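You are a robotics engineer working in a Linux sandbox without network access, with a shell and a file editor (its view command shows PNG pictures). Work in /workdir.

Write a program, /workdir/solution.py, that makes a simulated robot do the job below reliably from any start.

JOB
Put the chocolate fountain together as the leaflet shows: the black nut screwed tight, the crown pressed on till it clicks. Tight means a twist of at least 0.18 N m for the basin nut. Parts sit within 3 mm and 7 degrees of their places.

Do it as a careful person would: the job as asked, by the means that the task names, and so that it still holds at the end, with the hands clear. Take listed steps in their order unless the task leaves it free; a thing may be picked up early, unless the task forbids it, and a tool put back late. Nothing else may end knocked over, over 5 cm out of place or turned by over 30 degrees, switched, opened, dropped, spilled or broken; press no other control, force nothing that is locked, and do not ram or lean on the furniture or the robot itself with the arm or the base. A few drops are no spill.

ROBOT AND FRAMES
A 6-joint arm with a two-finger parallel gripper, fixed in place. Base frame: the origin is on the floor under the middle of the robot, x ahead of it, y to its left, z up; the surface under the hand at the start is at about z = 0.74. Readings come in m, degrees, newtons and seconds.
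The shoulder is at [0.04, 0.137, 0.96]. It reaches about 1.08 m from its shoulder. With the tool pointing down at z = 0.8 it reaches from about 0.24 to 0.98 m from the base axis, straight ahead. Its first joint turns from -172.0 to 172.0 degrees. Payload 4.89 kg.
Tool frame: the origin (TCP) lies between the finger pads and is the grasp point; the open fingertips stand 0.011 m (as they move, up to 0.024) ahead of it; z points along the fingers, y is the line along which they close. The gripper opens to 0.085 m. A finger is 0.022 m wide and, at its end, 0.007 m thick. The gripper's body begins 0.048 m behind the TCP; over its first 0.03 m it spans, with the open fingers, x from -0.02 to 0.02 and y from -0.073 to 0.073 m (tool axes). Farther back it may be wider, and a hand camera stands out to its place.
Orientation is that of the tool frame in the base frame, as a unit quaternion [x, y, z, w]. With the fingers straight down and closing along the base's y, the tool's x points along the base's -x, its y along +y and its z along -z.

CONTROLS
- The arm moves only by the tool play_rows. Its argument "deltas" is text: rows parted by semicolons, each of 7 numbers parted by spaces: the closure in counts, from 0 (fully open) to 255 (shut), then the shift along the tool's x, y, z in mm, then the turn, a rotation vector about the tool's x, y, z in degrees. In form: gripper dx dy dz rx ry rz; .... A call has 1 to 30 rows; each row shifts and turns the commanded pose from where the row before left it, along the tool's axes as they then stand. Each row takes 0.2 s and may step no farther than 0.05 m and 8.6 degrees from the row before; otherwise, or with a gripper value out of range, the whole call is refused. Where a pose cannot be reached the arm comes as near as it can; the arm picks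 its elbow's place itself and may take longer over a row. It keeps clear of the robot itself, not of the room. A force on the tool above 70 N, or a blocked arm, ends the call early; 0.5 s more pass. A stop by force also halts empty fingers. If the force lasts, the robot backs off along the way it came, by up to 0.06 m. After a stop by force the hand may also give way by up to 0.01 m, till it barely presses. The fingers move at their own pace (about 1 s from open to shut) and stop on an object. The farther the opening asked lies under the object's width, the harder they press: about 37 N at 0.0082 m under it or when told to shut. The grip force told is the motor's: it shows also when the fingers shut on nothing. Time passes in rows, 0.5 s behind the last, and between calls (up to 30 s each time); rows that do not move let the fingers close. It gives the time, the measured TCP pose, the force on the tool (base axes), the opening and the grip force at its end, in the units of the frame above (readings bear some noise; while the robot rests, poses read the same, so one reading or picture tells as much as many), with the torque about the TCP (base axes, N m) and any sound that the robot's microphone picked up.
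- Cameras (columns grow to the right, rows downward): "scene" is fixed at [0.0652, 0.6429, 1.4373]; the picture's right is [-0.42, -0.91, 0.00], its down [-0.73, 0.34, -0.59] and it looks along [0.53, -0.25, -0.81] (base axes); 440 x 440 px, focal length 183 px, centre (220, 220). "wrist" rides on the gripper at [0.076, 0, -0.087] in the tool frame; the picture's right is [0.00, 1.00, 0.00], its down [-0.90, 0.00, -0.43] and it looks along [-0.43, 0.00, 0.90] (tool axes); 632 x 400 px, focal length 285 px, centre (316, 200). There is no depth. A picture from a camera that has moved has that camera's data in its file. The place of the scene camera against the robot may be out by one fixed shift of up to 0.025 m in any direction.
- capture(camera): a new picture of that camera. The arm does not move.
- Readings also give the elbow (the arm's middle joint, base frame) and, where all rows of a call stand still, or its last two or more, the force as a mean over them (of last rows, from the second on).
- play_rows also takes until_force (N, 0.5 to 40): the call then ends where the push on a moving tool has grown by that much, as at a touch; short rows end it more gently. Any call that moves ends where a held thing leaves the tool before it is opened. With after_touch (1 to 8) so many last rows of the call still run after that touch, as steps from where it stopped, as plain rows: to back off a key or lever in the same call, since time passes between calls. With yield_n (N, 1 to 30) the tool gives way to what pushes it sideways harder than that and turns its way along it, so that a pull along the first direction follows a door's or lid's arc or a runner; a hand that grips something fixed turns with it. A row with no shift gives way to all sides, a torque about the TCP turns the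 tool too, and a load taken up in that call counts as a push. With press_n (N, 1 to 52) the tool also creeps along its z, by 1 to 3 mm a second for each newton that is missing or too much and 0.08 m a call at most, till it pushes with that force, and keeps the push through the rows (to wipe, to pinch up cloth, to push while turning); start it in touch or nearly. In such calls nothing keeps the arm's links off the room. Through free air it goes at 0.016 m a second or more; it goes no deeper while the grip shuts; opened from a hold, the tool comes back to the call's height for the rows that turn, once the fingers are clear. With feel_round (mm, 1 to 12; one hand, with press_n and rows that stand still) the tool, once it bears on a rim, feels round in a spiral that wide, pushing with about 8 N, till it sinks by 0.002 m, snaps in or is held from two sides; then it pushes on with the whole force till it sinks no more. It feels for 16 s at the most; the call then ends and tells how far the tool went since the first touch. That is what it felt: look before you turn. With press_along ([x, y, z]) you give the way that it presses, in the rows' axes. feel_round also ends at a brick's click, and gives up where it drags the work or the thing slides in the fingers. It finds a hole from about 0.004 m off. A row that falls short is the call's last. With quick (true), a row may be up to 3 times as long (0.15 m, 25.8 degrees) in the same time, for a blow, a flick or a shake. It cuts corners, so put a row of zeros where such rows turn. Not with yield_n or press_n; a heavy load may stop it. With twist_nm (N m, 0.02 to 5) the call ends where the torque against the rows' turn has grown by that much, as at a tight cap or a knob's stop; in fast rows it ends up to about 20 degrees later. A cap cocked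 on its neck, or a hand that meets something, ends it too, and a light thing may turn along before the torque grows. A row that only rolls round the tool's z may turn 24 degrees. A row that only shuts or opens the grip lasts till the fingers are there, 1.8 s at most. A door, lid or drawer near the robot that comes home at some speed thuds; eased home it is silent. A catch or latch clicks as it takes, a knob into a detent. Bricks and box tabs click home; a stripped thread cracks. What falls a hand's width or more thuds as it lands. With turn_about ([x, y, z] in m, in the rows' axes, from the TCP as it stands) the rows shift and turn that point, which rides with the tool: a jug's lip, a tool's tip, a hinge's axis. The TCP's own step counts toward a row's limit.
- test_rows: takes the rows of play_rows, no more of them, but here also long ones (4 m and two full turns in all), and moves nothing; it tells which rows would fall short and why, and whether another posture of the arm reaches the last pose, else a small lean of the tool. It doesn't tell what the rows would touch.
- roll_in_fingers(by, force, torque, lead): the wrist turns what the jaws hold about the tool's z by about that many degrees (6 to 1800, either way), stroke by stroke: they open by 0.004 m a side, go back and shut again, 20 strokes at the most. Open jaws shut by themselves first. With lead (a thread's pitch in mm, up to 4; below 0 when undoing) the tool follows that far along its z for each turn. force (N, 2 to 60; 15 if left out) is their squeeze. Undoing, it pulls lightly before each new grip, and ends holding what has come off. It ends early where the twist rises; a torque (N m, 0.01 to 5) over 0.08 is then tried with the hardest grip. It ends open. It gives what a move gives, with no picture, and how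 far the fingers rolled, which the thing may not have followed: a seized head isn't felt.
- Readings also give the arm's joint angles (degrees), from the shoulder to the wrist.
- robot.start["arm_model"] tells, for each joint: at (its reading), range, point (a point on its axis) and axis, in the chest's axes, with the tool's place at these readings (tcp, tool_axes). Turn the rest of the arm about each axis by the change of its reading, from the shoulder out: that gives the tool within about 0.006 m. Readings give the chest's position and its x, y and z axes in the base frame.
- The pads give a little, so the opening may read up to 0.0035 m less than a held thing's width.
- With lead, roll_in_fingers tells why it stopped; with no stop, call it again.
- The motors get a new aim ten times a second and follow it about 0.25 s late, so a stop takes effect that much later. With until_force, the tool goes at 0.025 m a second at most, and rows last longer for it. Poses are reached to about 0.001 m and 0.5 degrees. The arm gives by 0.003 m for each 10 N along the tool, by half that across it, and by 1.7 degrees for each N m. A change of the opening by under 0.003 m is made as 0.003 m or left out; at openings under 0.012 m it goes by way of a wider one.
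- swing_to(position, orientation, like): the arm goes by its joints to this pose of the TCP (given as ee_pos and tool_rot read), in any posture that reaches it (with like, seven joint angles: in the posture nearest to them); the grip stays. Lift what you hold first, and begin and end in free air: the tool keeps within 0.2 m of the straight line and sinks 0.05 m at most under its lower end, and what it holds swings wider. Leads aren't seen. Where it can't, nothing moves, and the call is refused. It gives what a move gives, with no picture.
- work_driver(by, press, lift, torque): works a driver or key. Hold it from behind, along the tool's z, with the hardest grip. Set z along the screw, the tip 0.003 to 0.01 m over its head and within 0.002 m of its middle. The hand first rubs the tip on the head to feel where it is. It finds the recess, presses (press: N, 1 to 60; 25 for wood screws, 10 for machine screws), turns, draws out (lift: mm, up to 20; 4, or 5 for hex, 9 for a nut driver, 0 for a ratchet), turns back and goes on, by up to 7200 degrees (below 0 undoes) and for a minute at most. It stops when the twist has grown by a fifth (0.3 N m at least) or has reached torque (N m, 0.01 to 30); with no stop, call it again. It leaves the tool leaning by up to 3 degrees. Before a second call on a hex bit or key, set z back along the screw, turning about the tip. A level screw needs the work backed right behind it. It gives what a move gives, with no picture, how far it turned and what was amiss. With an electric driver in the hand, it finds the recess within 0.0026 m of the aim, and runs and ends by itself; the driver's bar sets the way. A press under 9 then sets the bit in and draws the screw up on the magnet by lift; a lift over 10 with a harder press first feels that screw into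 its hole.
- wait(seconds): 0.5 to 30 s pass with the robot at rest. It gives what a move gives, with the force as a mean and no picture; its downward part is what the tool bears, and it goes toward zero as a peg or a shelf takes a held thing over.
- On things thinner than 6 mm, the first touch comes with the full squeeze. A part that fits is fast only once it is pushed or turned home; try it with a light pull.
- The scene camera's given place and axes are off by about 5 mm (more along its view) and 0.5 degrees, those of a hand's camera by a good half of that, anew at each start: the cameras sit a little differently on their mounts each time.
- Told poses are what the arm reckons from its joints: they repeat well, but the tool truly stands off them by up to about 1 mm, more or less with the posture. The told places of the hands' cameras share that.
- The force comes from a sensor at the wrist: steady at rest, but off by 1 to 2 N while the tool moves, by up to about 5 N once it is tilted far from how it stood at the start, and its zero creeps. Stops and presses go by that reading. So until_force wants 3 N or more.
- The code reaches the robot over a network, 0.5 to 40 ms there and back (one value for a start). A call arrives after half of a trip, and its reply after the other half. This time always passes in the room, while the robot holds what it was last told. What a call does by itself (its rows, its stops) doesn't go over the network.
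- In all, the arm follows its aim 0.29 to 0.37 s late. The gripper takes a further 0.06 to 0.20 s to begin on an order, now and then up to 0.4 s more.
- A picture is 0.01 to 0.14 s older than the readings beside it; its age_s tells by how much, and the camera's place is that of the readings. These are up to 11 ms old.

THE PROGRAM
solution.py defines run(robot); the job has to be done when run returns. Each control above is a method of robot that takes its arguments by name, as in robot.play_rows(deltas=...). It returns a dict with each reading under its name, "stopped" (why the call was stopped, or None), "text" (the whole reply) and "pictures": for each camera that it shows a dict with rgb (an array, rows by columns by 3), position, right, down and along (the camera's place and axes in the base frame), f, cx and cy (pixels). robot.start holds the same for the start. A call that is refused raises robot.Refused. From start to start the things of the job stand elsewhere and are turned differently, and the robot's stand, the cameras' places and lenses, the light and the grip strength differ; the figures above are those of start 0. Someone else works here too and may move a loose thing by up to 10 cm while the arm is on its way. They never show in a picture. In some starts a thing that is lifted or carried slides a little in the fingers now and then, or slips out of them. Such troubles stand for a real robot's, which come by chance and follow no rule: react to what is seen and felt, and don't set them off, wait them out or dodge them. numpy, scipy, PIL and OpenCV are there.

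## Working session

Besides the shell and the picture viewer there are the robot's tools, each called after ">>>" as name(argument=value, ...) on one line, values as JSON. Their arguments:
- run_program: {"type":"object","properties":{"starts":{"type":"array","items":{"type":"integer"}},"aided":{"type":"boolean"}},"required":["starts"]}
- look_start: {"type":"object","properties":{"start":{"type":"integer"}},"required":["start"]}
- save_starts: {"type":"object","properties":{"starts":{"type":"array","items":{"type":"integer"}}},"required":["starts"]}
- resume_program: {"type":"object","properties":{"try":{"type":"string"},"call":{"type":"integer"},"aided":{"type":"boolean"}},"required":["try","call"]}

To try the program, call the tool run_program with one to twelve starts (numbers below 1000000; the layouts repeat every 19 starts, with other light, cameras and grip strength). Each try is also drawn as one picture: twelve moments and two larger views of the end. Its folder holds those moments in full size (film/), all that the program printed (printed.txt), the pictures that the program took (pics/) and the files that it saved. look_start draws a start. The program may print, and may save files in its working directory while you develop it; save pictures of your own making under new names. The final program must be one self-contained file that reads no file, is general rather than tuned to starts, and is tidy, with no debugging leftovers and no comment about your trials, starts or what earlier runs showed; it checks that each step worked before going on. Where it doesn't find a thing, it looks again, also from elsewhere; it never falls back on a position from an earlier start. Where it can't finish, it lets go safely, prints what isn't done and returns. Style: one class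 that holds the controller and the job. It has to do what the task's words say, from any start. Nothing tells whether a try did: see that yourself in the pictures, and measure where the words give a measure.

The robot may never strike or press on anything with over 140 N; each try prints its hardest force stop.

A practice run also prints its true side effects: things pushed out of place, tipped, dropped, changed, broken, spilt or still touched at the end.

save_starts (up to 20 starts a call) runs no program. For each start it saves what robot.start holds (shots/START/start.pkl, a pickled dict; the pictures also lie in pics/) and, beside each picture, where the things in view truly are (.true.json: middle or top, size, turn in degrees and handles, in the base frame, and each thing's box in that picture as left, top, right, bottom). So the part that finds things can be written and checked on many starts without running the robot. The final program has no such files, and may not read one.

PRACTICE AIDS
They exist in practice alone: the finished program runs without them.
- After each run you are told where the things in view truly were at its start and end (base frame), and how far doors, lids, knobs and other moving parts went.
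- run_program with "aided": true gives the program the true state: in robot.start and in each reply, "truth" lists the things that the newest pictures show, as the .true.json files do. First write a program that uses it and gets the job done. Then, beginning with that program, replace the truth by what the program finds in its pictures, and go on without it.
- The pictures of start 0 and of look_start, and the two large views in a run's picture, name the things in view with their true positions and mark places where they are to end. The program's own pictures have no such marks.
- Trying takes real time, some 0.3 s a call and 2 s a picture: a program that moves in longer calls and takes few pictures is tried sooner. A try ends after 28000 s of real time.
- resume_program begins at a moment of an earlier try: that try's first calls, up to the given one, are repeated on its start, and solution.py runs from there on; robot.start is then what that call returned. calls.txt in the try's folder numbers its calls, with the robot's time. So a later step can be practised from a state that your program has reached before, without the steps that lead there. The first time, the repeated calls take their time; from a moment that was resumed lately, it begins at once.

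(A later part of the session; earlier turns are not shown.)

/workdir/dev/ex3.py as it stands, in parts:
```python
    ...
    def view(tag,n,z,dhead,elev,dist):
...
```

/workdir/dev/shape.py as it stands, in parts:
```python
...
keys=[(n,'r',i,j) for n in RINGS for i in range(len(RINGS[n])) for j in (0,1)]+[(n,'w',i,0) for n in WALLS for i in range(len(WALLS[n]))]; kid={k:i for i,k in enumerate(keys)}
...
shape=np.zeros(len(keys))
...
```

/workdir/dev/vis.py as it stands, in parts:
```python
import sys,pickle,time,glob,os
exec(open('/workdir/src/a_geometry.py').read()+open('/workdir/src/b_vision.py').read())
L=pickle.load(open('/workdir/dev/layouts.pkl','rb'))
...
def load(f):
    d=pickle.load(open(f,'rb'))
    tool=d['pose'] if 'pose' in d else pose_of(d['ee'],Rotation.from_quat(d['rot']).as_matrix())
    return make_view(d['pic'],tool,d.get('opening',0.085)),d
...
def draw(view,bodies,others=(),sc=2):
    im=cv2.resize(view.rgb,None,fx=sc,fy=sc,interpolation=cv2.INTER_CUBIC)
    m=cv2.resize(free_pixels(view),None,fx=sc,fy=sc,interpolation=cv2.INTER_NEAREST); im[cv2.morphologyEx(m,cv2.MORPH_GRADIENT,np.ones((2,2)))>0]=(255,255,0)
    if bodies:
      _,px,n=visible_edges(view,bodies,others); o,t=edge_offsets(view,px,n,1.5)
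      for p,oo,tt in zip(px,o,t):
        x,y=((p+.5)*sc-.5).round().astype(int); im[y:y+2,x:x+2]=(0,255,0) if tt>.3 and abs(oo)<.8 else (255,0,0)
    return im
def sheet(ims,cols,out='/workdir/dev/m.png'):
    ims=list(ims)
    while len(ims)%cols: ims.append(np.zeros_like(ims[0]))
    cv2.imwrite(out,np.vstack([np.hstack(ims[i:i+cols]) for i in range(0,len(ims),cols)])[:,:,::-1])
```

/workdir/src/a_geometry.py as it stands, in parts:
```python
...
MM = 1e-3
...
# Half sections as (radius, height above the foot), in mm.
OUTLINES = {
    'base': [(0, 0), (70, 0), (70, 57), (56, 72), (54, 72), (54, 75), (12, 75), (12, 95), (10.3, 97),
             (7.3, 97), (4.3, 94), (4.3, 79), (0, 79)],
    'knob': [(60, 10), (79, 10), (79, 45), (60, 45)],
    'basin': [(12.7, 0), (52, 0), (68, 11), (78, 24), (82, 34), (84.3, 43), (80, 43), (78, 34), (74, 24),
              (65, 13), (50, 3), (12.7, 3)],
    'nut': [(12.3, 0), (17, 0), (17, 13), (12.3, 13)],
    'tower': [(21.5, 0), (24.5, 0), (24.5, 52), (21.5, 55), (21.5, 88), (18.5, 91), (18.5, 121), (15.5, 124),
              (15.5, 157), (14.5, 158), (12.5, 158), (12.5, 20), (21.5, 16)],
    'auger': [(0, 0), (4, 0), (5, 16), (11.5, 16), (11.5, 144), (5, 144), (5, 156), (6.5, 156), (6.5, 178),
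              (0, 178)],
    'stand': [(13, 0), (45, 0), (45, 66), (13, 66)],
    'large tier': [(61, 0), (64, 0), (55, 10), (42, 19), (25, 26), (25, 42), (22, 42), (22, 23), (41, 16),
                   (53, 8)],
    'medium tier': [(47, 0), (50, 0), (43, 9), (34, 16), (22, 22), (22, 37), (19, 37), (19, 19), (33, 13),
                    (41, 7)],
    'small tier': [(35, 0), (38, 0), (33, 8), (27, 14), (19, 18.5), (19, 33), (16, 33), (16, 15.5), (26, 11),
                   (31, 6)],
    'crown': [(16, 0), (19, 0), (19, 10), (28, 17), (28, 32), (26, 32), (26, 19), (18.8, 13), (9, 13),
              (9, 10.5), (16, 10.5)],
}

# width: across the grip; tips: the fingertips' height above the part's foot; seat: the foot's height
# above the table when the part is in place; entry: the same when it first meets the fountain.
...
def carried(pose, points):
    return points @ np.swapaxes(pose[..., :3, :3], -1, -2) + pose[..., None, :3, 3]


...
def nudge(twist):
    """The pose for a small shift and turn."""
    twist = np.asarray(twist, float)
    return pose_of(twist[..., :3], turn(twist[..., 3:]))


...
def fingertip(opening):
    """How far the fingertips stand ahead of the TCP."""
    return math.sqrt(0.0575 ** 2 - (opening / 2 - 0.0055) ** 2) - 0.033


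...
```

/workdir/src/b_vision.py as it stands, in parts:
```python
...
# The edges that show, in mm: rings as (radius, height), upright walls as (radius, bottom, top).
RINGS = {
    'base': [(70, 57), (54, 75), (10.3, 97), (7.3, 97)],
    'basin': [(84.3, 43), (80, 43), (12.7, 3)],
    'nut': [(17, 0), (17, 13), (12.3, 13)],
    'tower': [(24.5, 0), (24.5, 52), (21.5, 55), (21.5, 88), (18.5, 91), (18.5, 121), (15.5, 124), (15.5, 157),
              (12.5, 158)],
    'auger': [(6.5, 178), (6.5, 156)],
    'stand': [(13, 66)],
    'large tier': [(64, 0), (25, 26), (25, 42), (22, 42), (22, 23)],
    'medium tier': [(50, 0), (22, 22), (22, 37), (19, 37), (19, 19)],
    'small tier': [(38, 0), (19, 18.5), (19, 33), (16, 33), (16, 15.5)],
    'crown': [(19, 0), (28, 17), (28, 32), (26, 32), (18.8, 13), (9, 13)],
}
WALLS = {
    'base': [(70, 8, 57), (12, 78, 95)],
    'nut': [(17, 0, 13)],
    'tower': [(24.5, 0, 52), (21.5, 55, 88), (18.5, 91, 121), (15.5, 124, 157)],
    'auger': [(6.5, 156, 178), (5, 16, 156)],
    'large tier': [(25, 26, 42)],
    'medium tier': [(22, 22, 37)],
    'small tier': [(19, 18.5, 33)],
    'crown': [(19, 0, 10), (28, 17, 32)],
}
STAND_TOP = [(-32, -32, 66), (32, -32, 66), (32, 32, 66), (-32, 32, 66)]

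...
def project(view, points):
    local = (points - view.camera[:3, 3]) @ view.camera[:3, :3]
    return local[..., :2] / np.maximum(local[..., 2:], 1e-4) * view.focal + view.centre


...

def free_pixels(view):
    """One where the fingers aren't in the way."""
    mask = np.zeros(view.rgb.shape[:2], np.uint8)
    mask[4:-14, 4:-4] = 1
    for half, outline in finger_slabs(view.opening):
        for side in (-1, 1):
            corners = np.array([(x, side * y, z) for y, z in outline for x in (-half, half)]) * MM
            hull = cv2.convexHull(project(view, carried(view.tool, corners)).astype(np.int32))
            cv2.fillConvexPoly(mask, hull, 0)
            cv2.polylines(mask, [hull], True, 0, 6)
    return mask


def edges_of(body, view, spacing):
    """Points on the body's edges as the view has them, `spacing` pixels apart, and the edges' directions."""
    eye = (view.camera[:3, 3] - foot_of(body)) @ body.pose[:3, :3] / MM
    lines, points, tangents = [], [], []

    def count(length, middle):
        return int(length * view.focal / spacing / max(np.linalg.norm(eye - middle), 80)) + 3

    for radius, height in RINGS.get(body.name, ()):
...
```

View /workdir/dev/m.png

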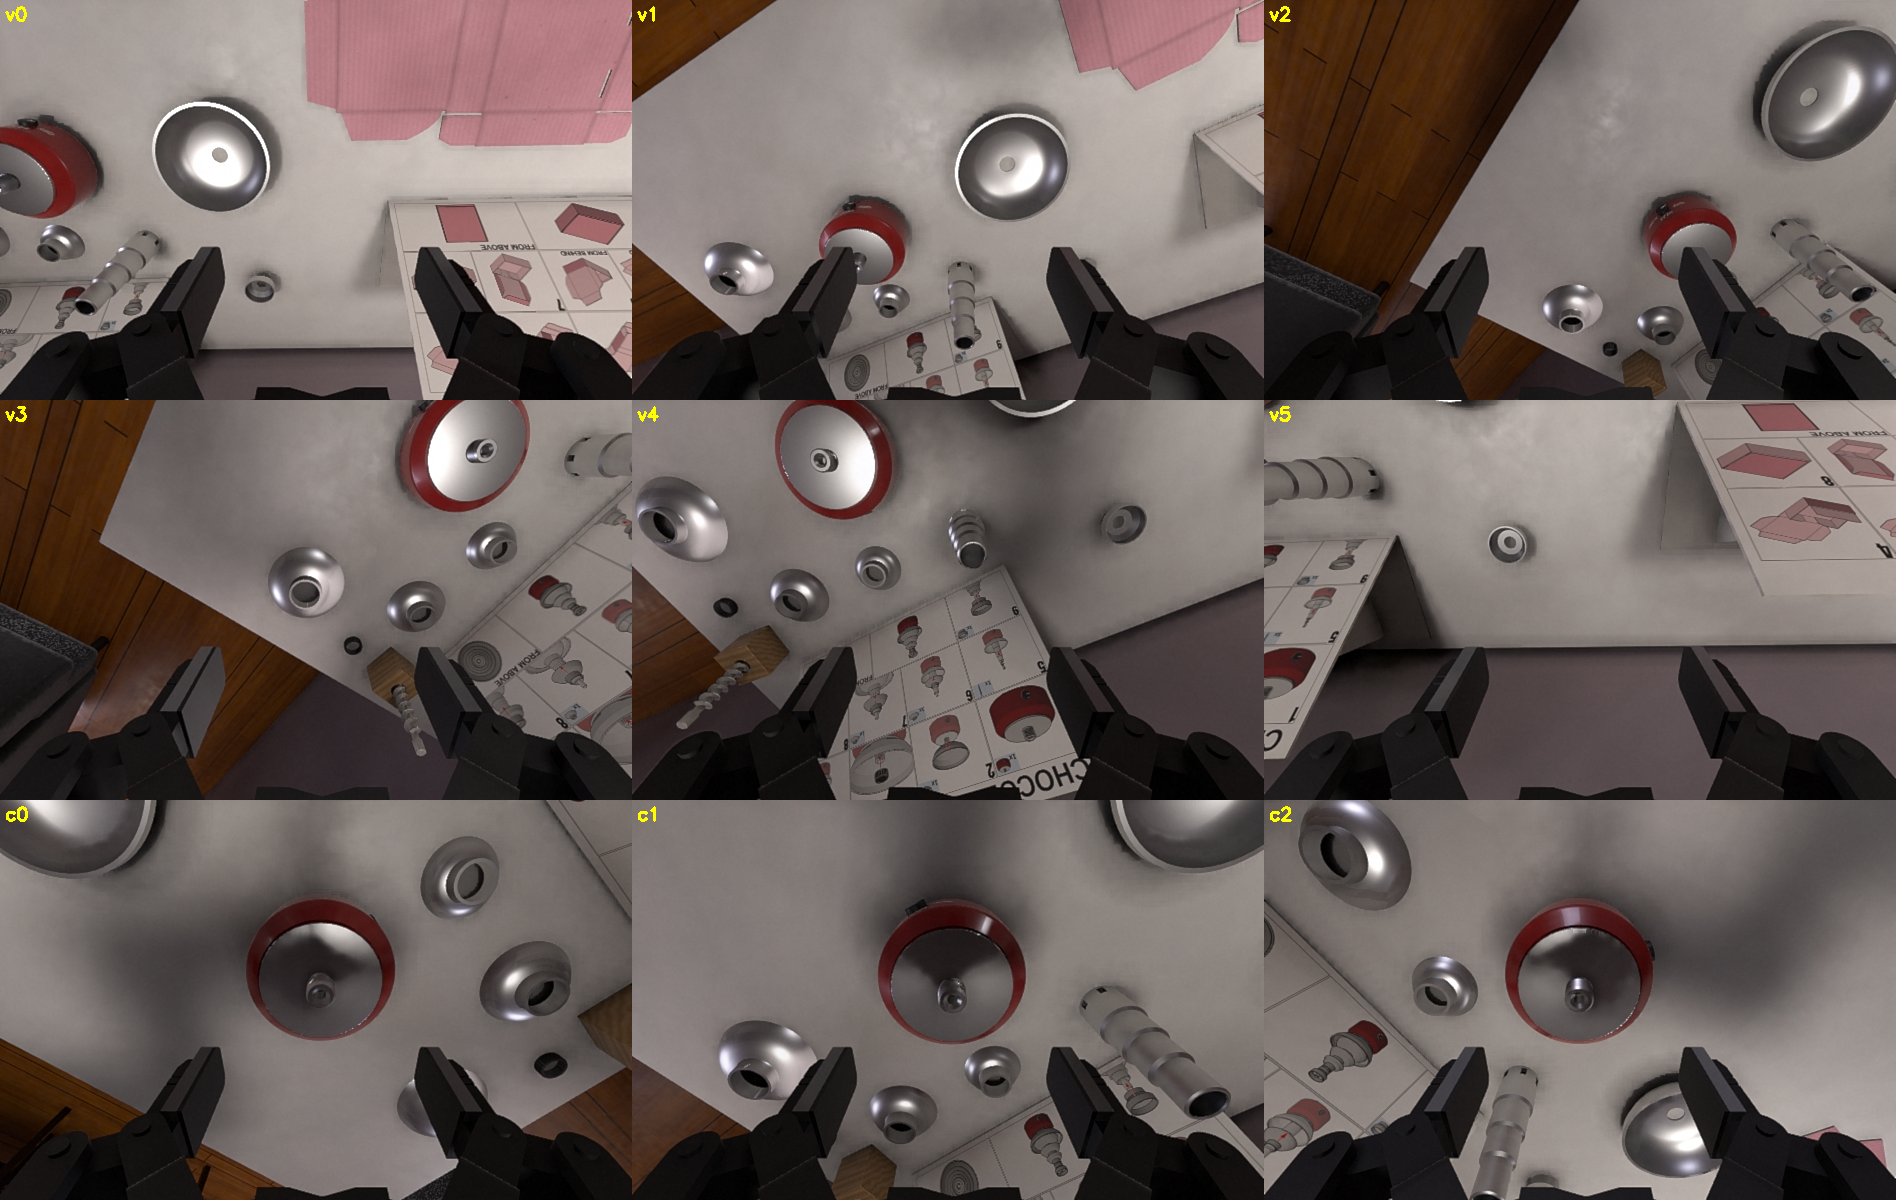

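```bash
cd /workdir; python3 - <<'E'
import re
p='src/a_geometry.py'; s=open(p).read()
a=s.index('OUTLINES = {'); b=s.index('# width: across')
s=s[:a]+'''OUTLINES = {
    'base': [(0, 0), (70, 0), (69.5, 55), (56, 72), (54, 74.5), (12, 75), (12, 95), (10.5, 97.3), (7.3, 97.3),
             (4.3, 94), (4.3, 79), (0, 79)],
    'knob': [(60, 10), (79, 10), (79, 45), (60, 45)],
    'basin': [(12.8, 0), (52, 0), (68, 11), (78, 24), (82, 34), (84.4, 43.3), (80.3, 43.3), (78, 34), (74, 24),
              (65, 13), (50, 3.3), (12.8, 3.3)],
    'nut': [(12.6, 0), (16.5, 0), (16.8, 11), (16, 13), (12.6, 13)],
    'tower': [(21.5, 0), (24.5, 0), (24.5, 52), (21.5, 55), (21.5, 88), (18.5, 91), (18.5, 121), (15.5, 124),
              (15.5, 156.5), (12.6, 157.3), (12.6, 20), (21.5, 16)],
    'auger': [(0, 0), (4, 0), (4.5, 16), (11.5, 16), (11.5, 144), (4.5, 144), (4.5, 158), (6.6, 161), (6.6, 178),
              (0, 178)],
    'stand': [(13, 0), (45, 0), (45, 66), (13, 66)],
    'large tier': [(61, 0), (64, 0), (55, 10), (42, 19), (26, 26), (25.2, 42), (22.1, 42), (22.1, 23.5), (41, 16),
                   (53, 8)],
    'medium tier': [(47, 0), (50, 0), (43, 9), (34, 16), (23, 21), (22.2, 37), (19.1, 37), (19.1, 18.4), (33, 13),
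                    (41, 7)],
    'small tier': [(35, 0), (38, 0), (33, 8), (27, 14), (20, 17.5), (19.2, 33.4), (16.1, 33.4), (16.1, 15), (26, 11),
                   (31, 6)],
    'crown': [(16, 0), (19.3, 0), (19.3, 10), (28, 19), (28, 32.2), (26.1, 32.2), (26, 21), (18.4, 13.2), (9.4, 13.2),
              (9.4, 10.5), (16, 10.5)],
}

'''+s[b:]
open(p,'w').write(s)
p='src/b_vision.py'; s=open(p).read()
a=s.index('RINGS = {'); b=s.index('STAND_TOP =')
s=s[:a]+'''RINGS = {
    'base': [(69.5, 55), (54.1, 74.5), (10.5, 97.3), (7.3, 97.3)],
    'basin': [(84.4, 43.3), (80.3, 43.3), (12.8, 3.4)],
    'nut': [(16.3, 0), (15.9, 13.1), (12.6, 13.1)],
    'tower': [(24.5, 0), (24.5, 52), (21.5, 55), (21.5, 88), (18.5, 91), (18.5, 121), (15.5, 124), (15.4, 156.5),
              (12.6, 157.3)],
    'auger': [(6.6, 178)],
    'stand': [(13, 66)],
    'large tier': [(64, 0.3), (26.2, 26), (25.2, 42), (22.1, 42), (22.2, 23.5)],
    'medium tier': [(49.9, 0.1), (23.2, 21.1), (22.2, 37.1), (19.1, 37.1), (19.2, 18.4)],
    'small tier': [(37.9, 0.4), (20.1, 17.5), (19.2, 33.4), (16.1, 33.4), (16.1, 15.1)],
    'crown': [(19.3, 0), (28, 19.2), (27.9, 32.2), (26.1, 32.2), (18.4, 13.3), (9.4, 13.2)],
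}
WALLS = {
    'base': [(69.8, 8, 55), (12, 78, 95)],
    'nut': [(16.8, 0, 13)],
    'tower': [(24.5, 0, 52), (21.5, 55, 88), (18.5, 91, 121), (15.5, 124, 157)],
    'auger': [(6.6, 161, 178), (4.5, 16, 158)],
    'large tier': [(25.2, 27, 42)],
    'medium tier': [(22.2, 22, 37)],
    'small tier': [(19.2, 18.5, 33)],
    'crown': [(19.3, 0, 10), (28, 19, 32)],
}
'''+s[b:]
open(p,'w').write(s)
E
cd dev; ls ../runs/013_start1/*.pkl | xargs -n1 basename | tr '\n' ' '; cat > t3.py <<'E'
from vis import *
M=pickle.load(open('mounts.pkl','rb')); print(M.keys())
ims=[]
for n in sys.argv[1:]:
    v,d=load(glob.glob(f'../runs/013_start1/*{n}.pkl')[0]); k=[k for k in M if str(k).endswith('1')][0]
    m=M[k]; m=nudge(m) if np.ndim(m)==1 else m
    v=v._replace(camera=v.camera@m); v=v._replace(rgb=(255*(v.rgb/255.)**0.5).astype(np.uint8))
    ims.append(draw(v,[],sc=1.5)[250:])
sheet(ims,2)
E
python3 t3.py basin_above basin_hover nut_above tower_hover crown_above crown_hover auger_hover large_hover
```

```text
01_basin_above.pkl 02_basin_shut.pkl 03_basin_aside.pkl 04_basin_hover.pkl 05_basin_touch.pkl 06_basin_done.pkl 07_nut_above.pkl 08_nut_shut.pkl 09_nut_aside.pkl 10_nut_hover.pkl 11_nut_touch.pkl 12_nut_done.pkl 13_nut_over.pkl 14_nut_tight.pkl 15_tower_above.pkl 16_tower_shut.pkl 17_tower_aside.pkl 18_tower_hover.pkl 19_tower_touch.pkl 20_tower_done.pkl 21_auger_above.pkl 22_auger_shut.pkl 23_auger_aside.pkl 24_auger_hover.pkl 25_auger_touch.pkl 26_auger_done.pkl 27_large_above.pkl 28_large_shut.pkl 29_large_aside.pkl 30_large_hover.pkl 31_large_touch.pkl 32_large_done.pkl 33_medium_above.pkl 34_medium_shut.pkl 35_medium_aside.pkl 36_medium_hover.pkl 37_medium_touch.pkl 38_medium_done.pkl 39_small_above.pkl 40_small_above.pkl 41_small_above.pkl 42_small_shut.pkl 43_small_aside.pkl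 44_small_hover.pkl 45_small_touch.pkl 46_small_done.pkl 47_crown_above.pkl 48_crown_shut.pkl 49_crown_aside.pkl 50_crown_hover.pkl 51_crown_touch.pkl 52_crown_pressed.pkl 53_crown_done.pkl dict_keys(['013_start1', '013_start5', '013_start13'])
```

View /workdir/dev/m.png

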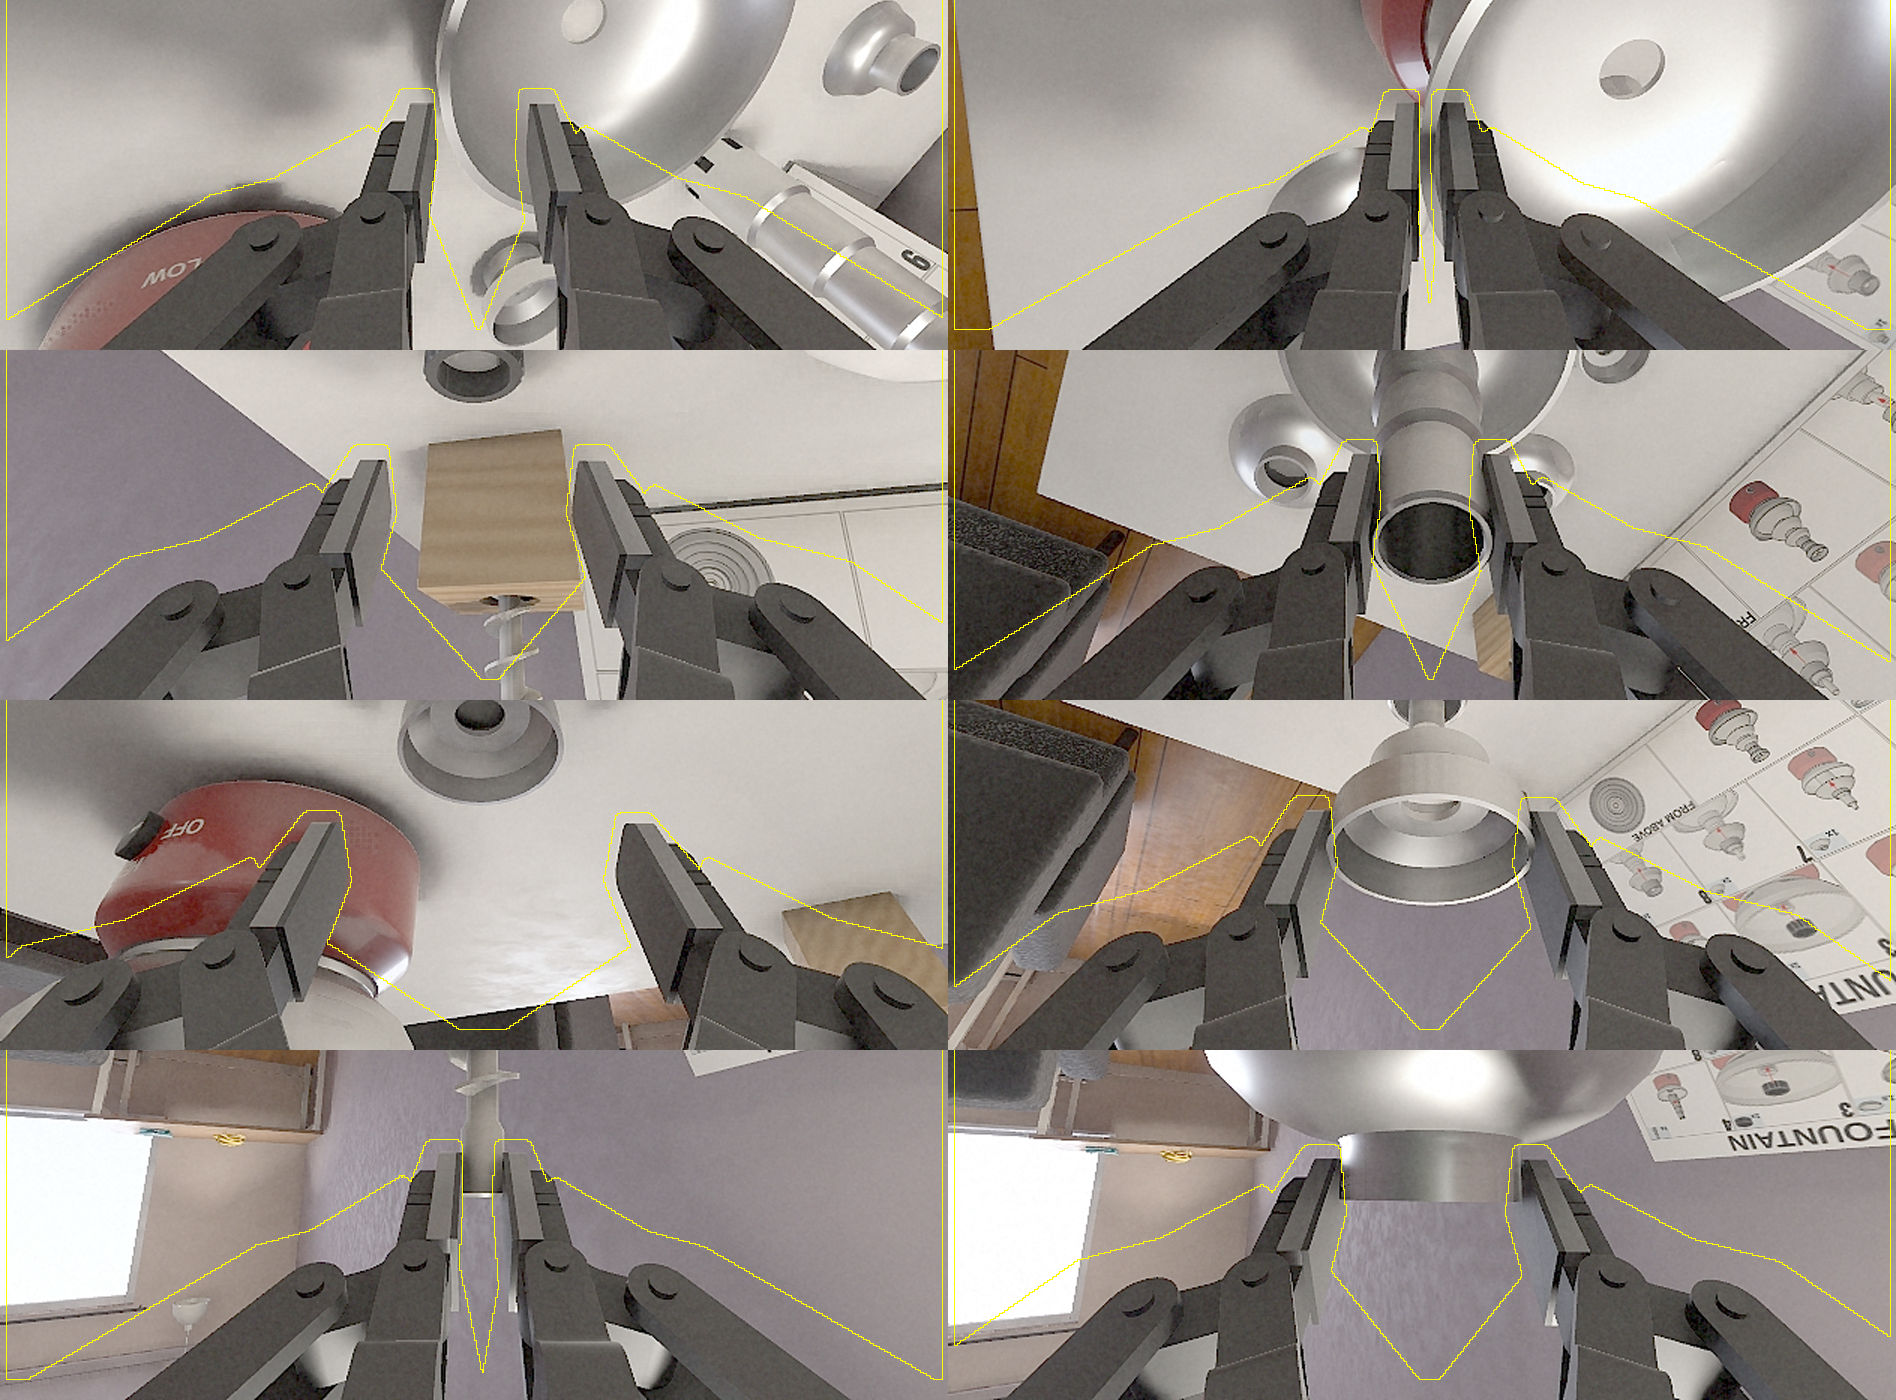

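```bash
cd /workdir; python3 - <<'E'
p='src/b_vision.py'; s=open(p).read()
a=s.index('def free_pixels'); b=s.index('def edges_of')
s=s[:a]+'''def free_pixels(view):
    """One where the fingers aren't in the way."""
    y, z = view.opening / 2 / MM, fingertip(view.opening) / MM
    links = [[(y, z - 3), (y + 7.5, z - 3), (y + 7.5, z - 45), (y, z - 45)],
             [(y + 4, z - 19), (y + 11, z - 19), (y + 12, z - 50), (y + 12, z - 75), (y + 3, z - 75)],
             [(y + 10, z - 53), (y + 27, z - 50), (70, -50), (70, -70), (y + 10, -70)]]
    mask = np.zeros(view.rgb.shape[:2], np.uint8)
    mask[4:-14, 4:-4] = 1
    for outline in links:
        for side in (-1, 1):
            corners = np.array([(x, side * y, z) for y, z in outline for x in (-11, 11)]) * MM
            hull = cv2.convexHull(np.round(project(view, carried(view.tool, corners))).astype(np.int32))
            cv2.fillConvexPoly(mask, hull, 0)
            cv2.polylines(mask, [hull], True, 0, 4)
    return mask


'''+s[b:]
open(p,'w').write(s)
E
cd dev; python3 t3.py basin_above basin_hover nut_above tower_hover crown_above crown_hover auger_hover large_hover
```

```text
dict_keys(['013_start1', '013_start5', '013_start13'])
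```

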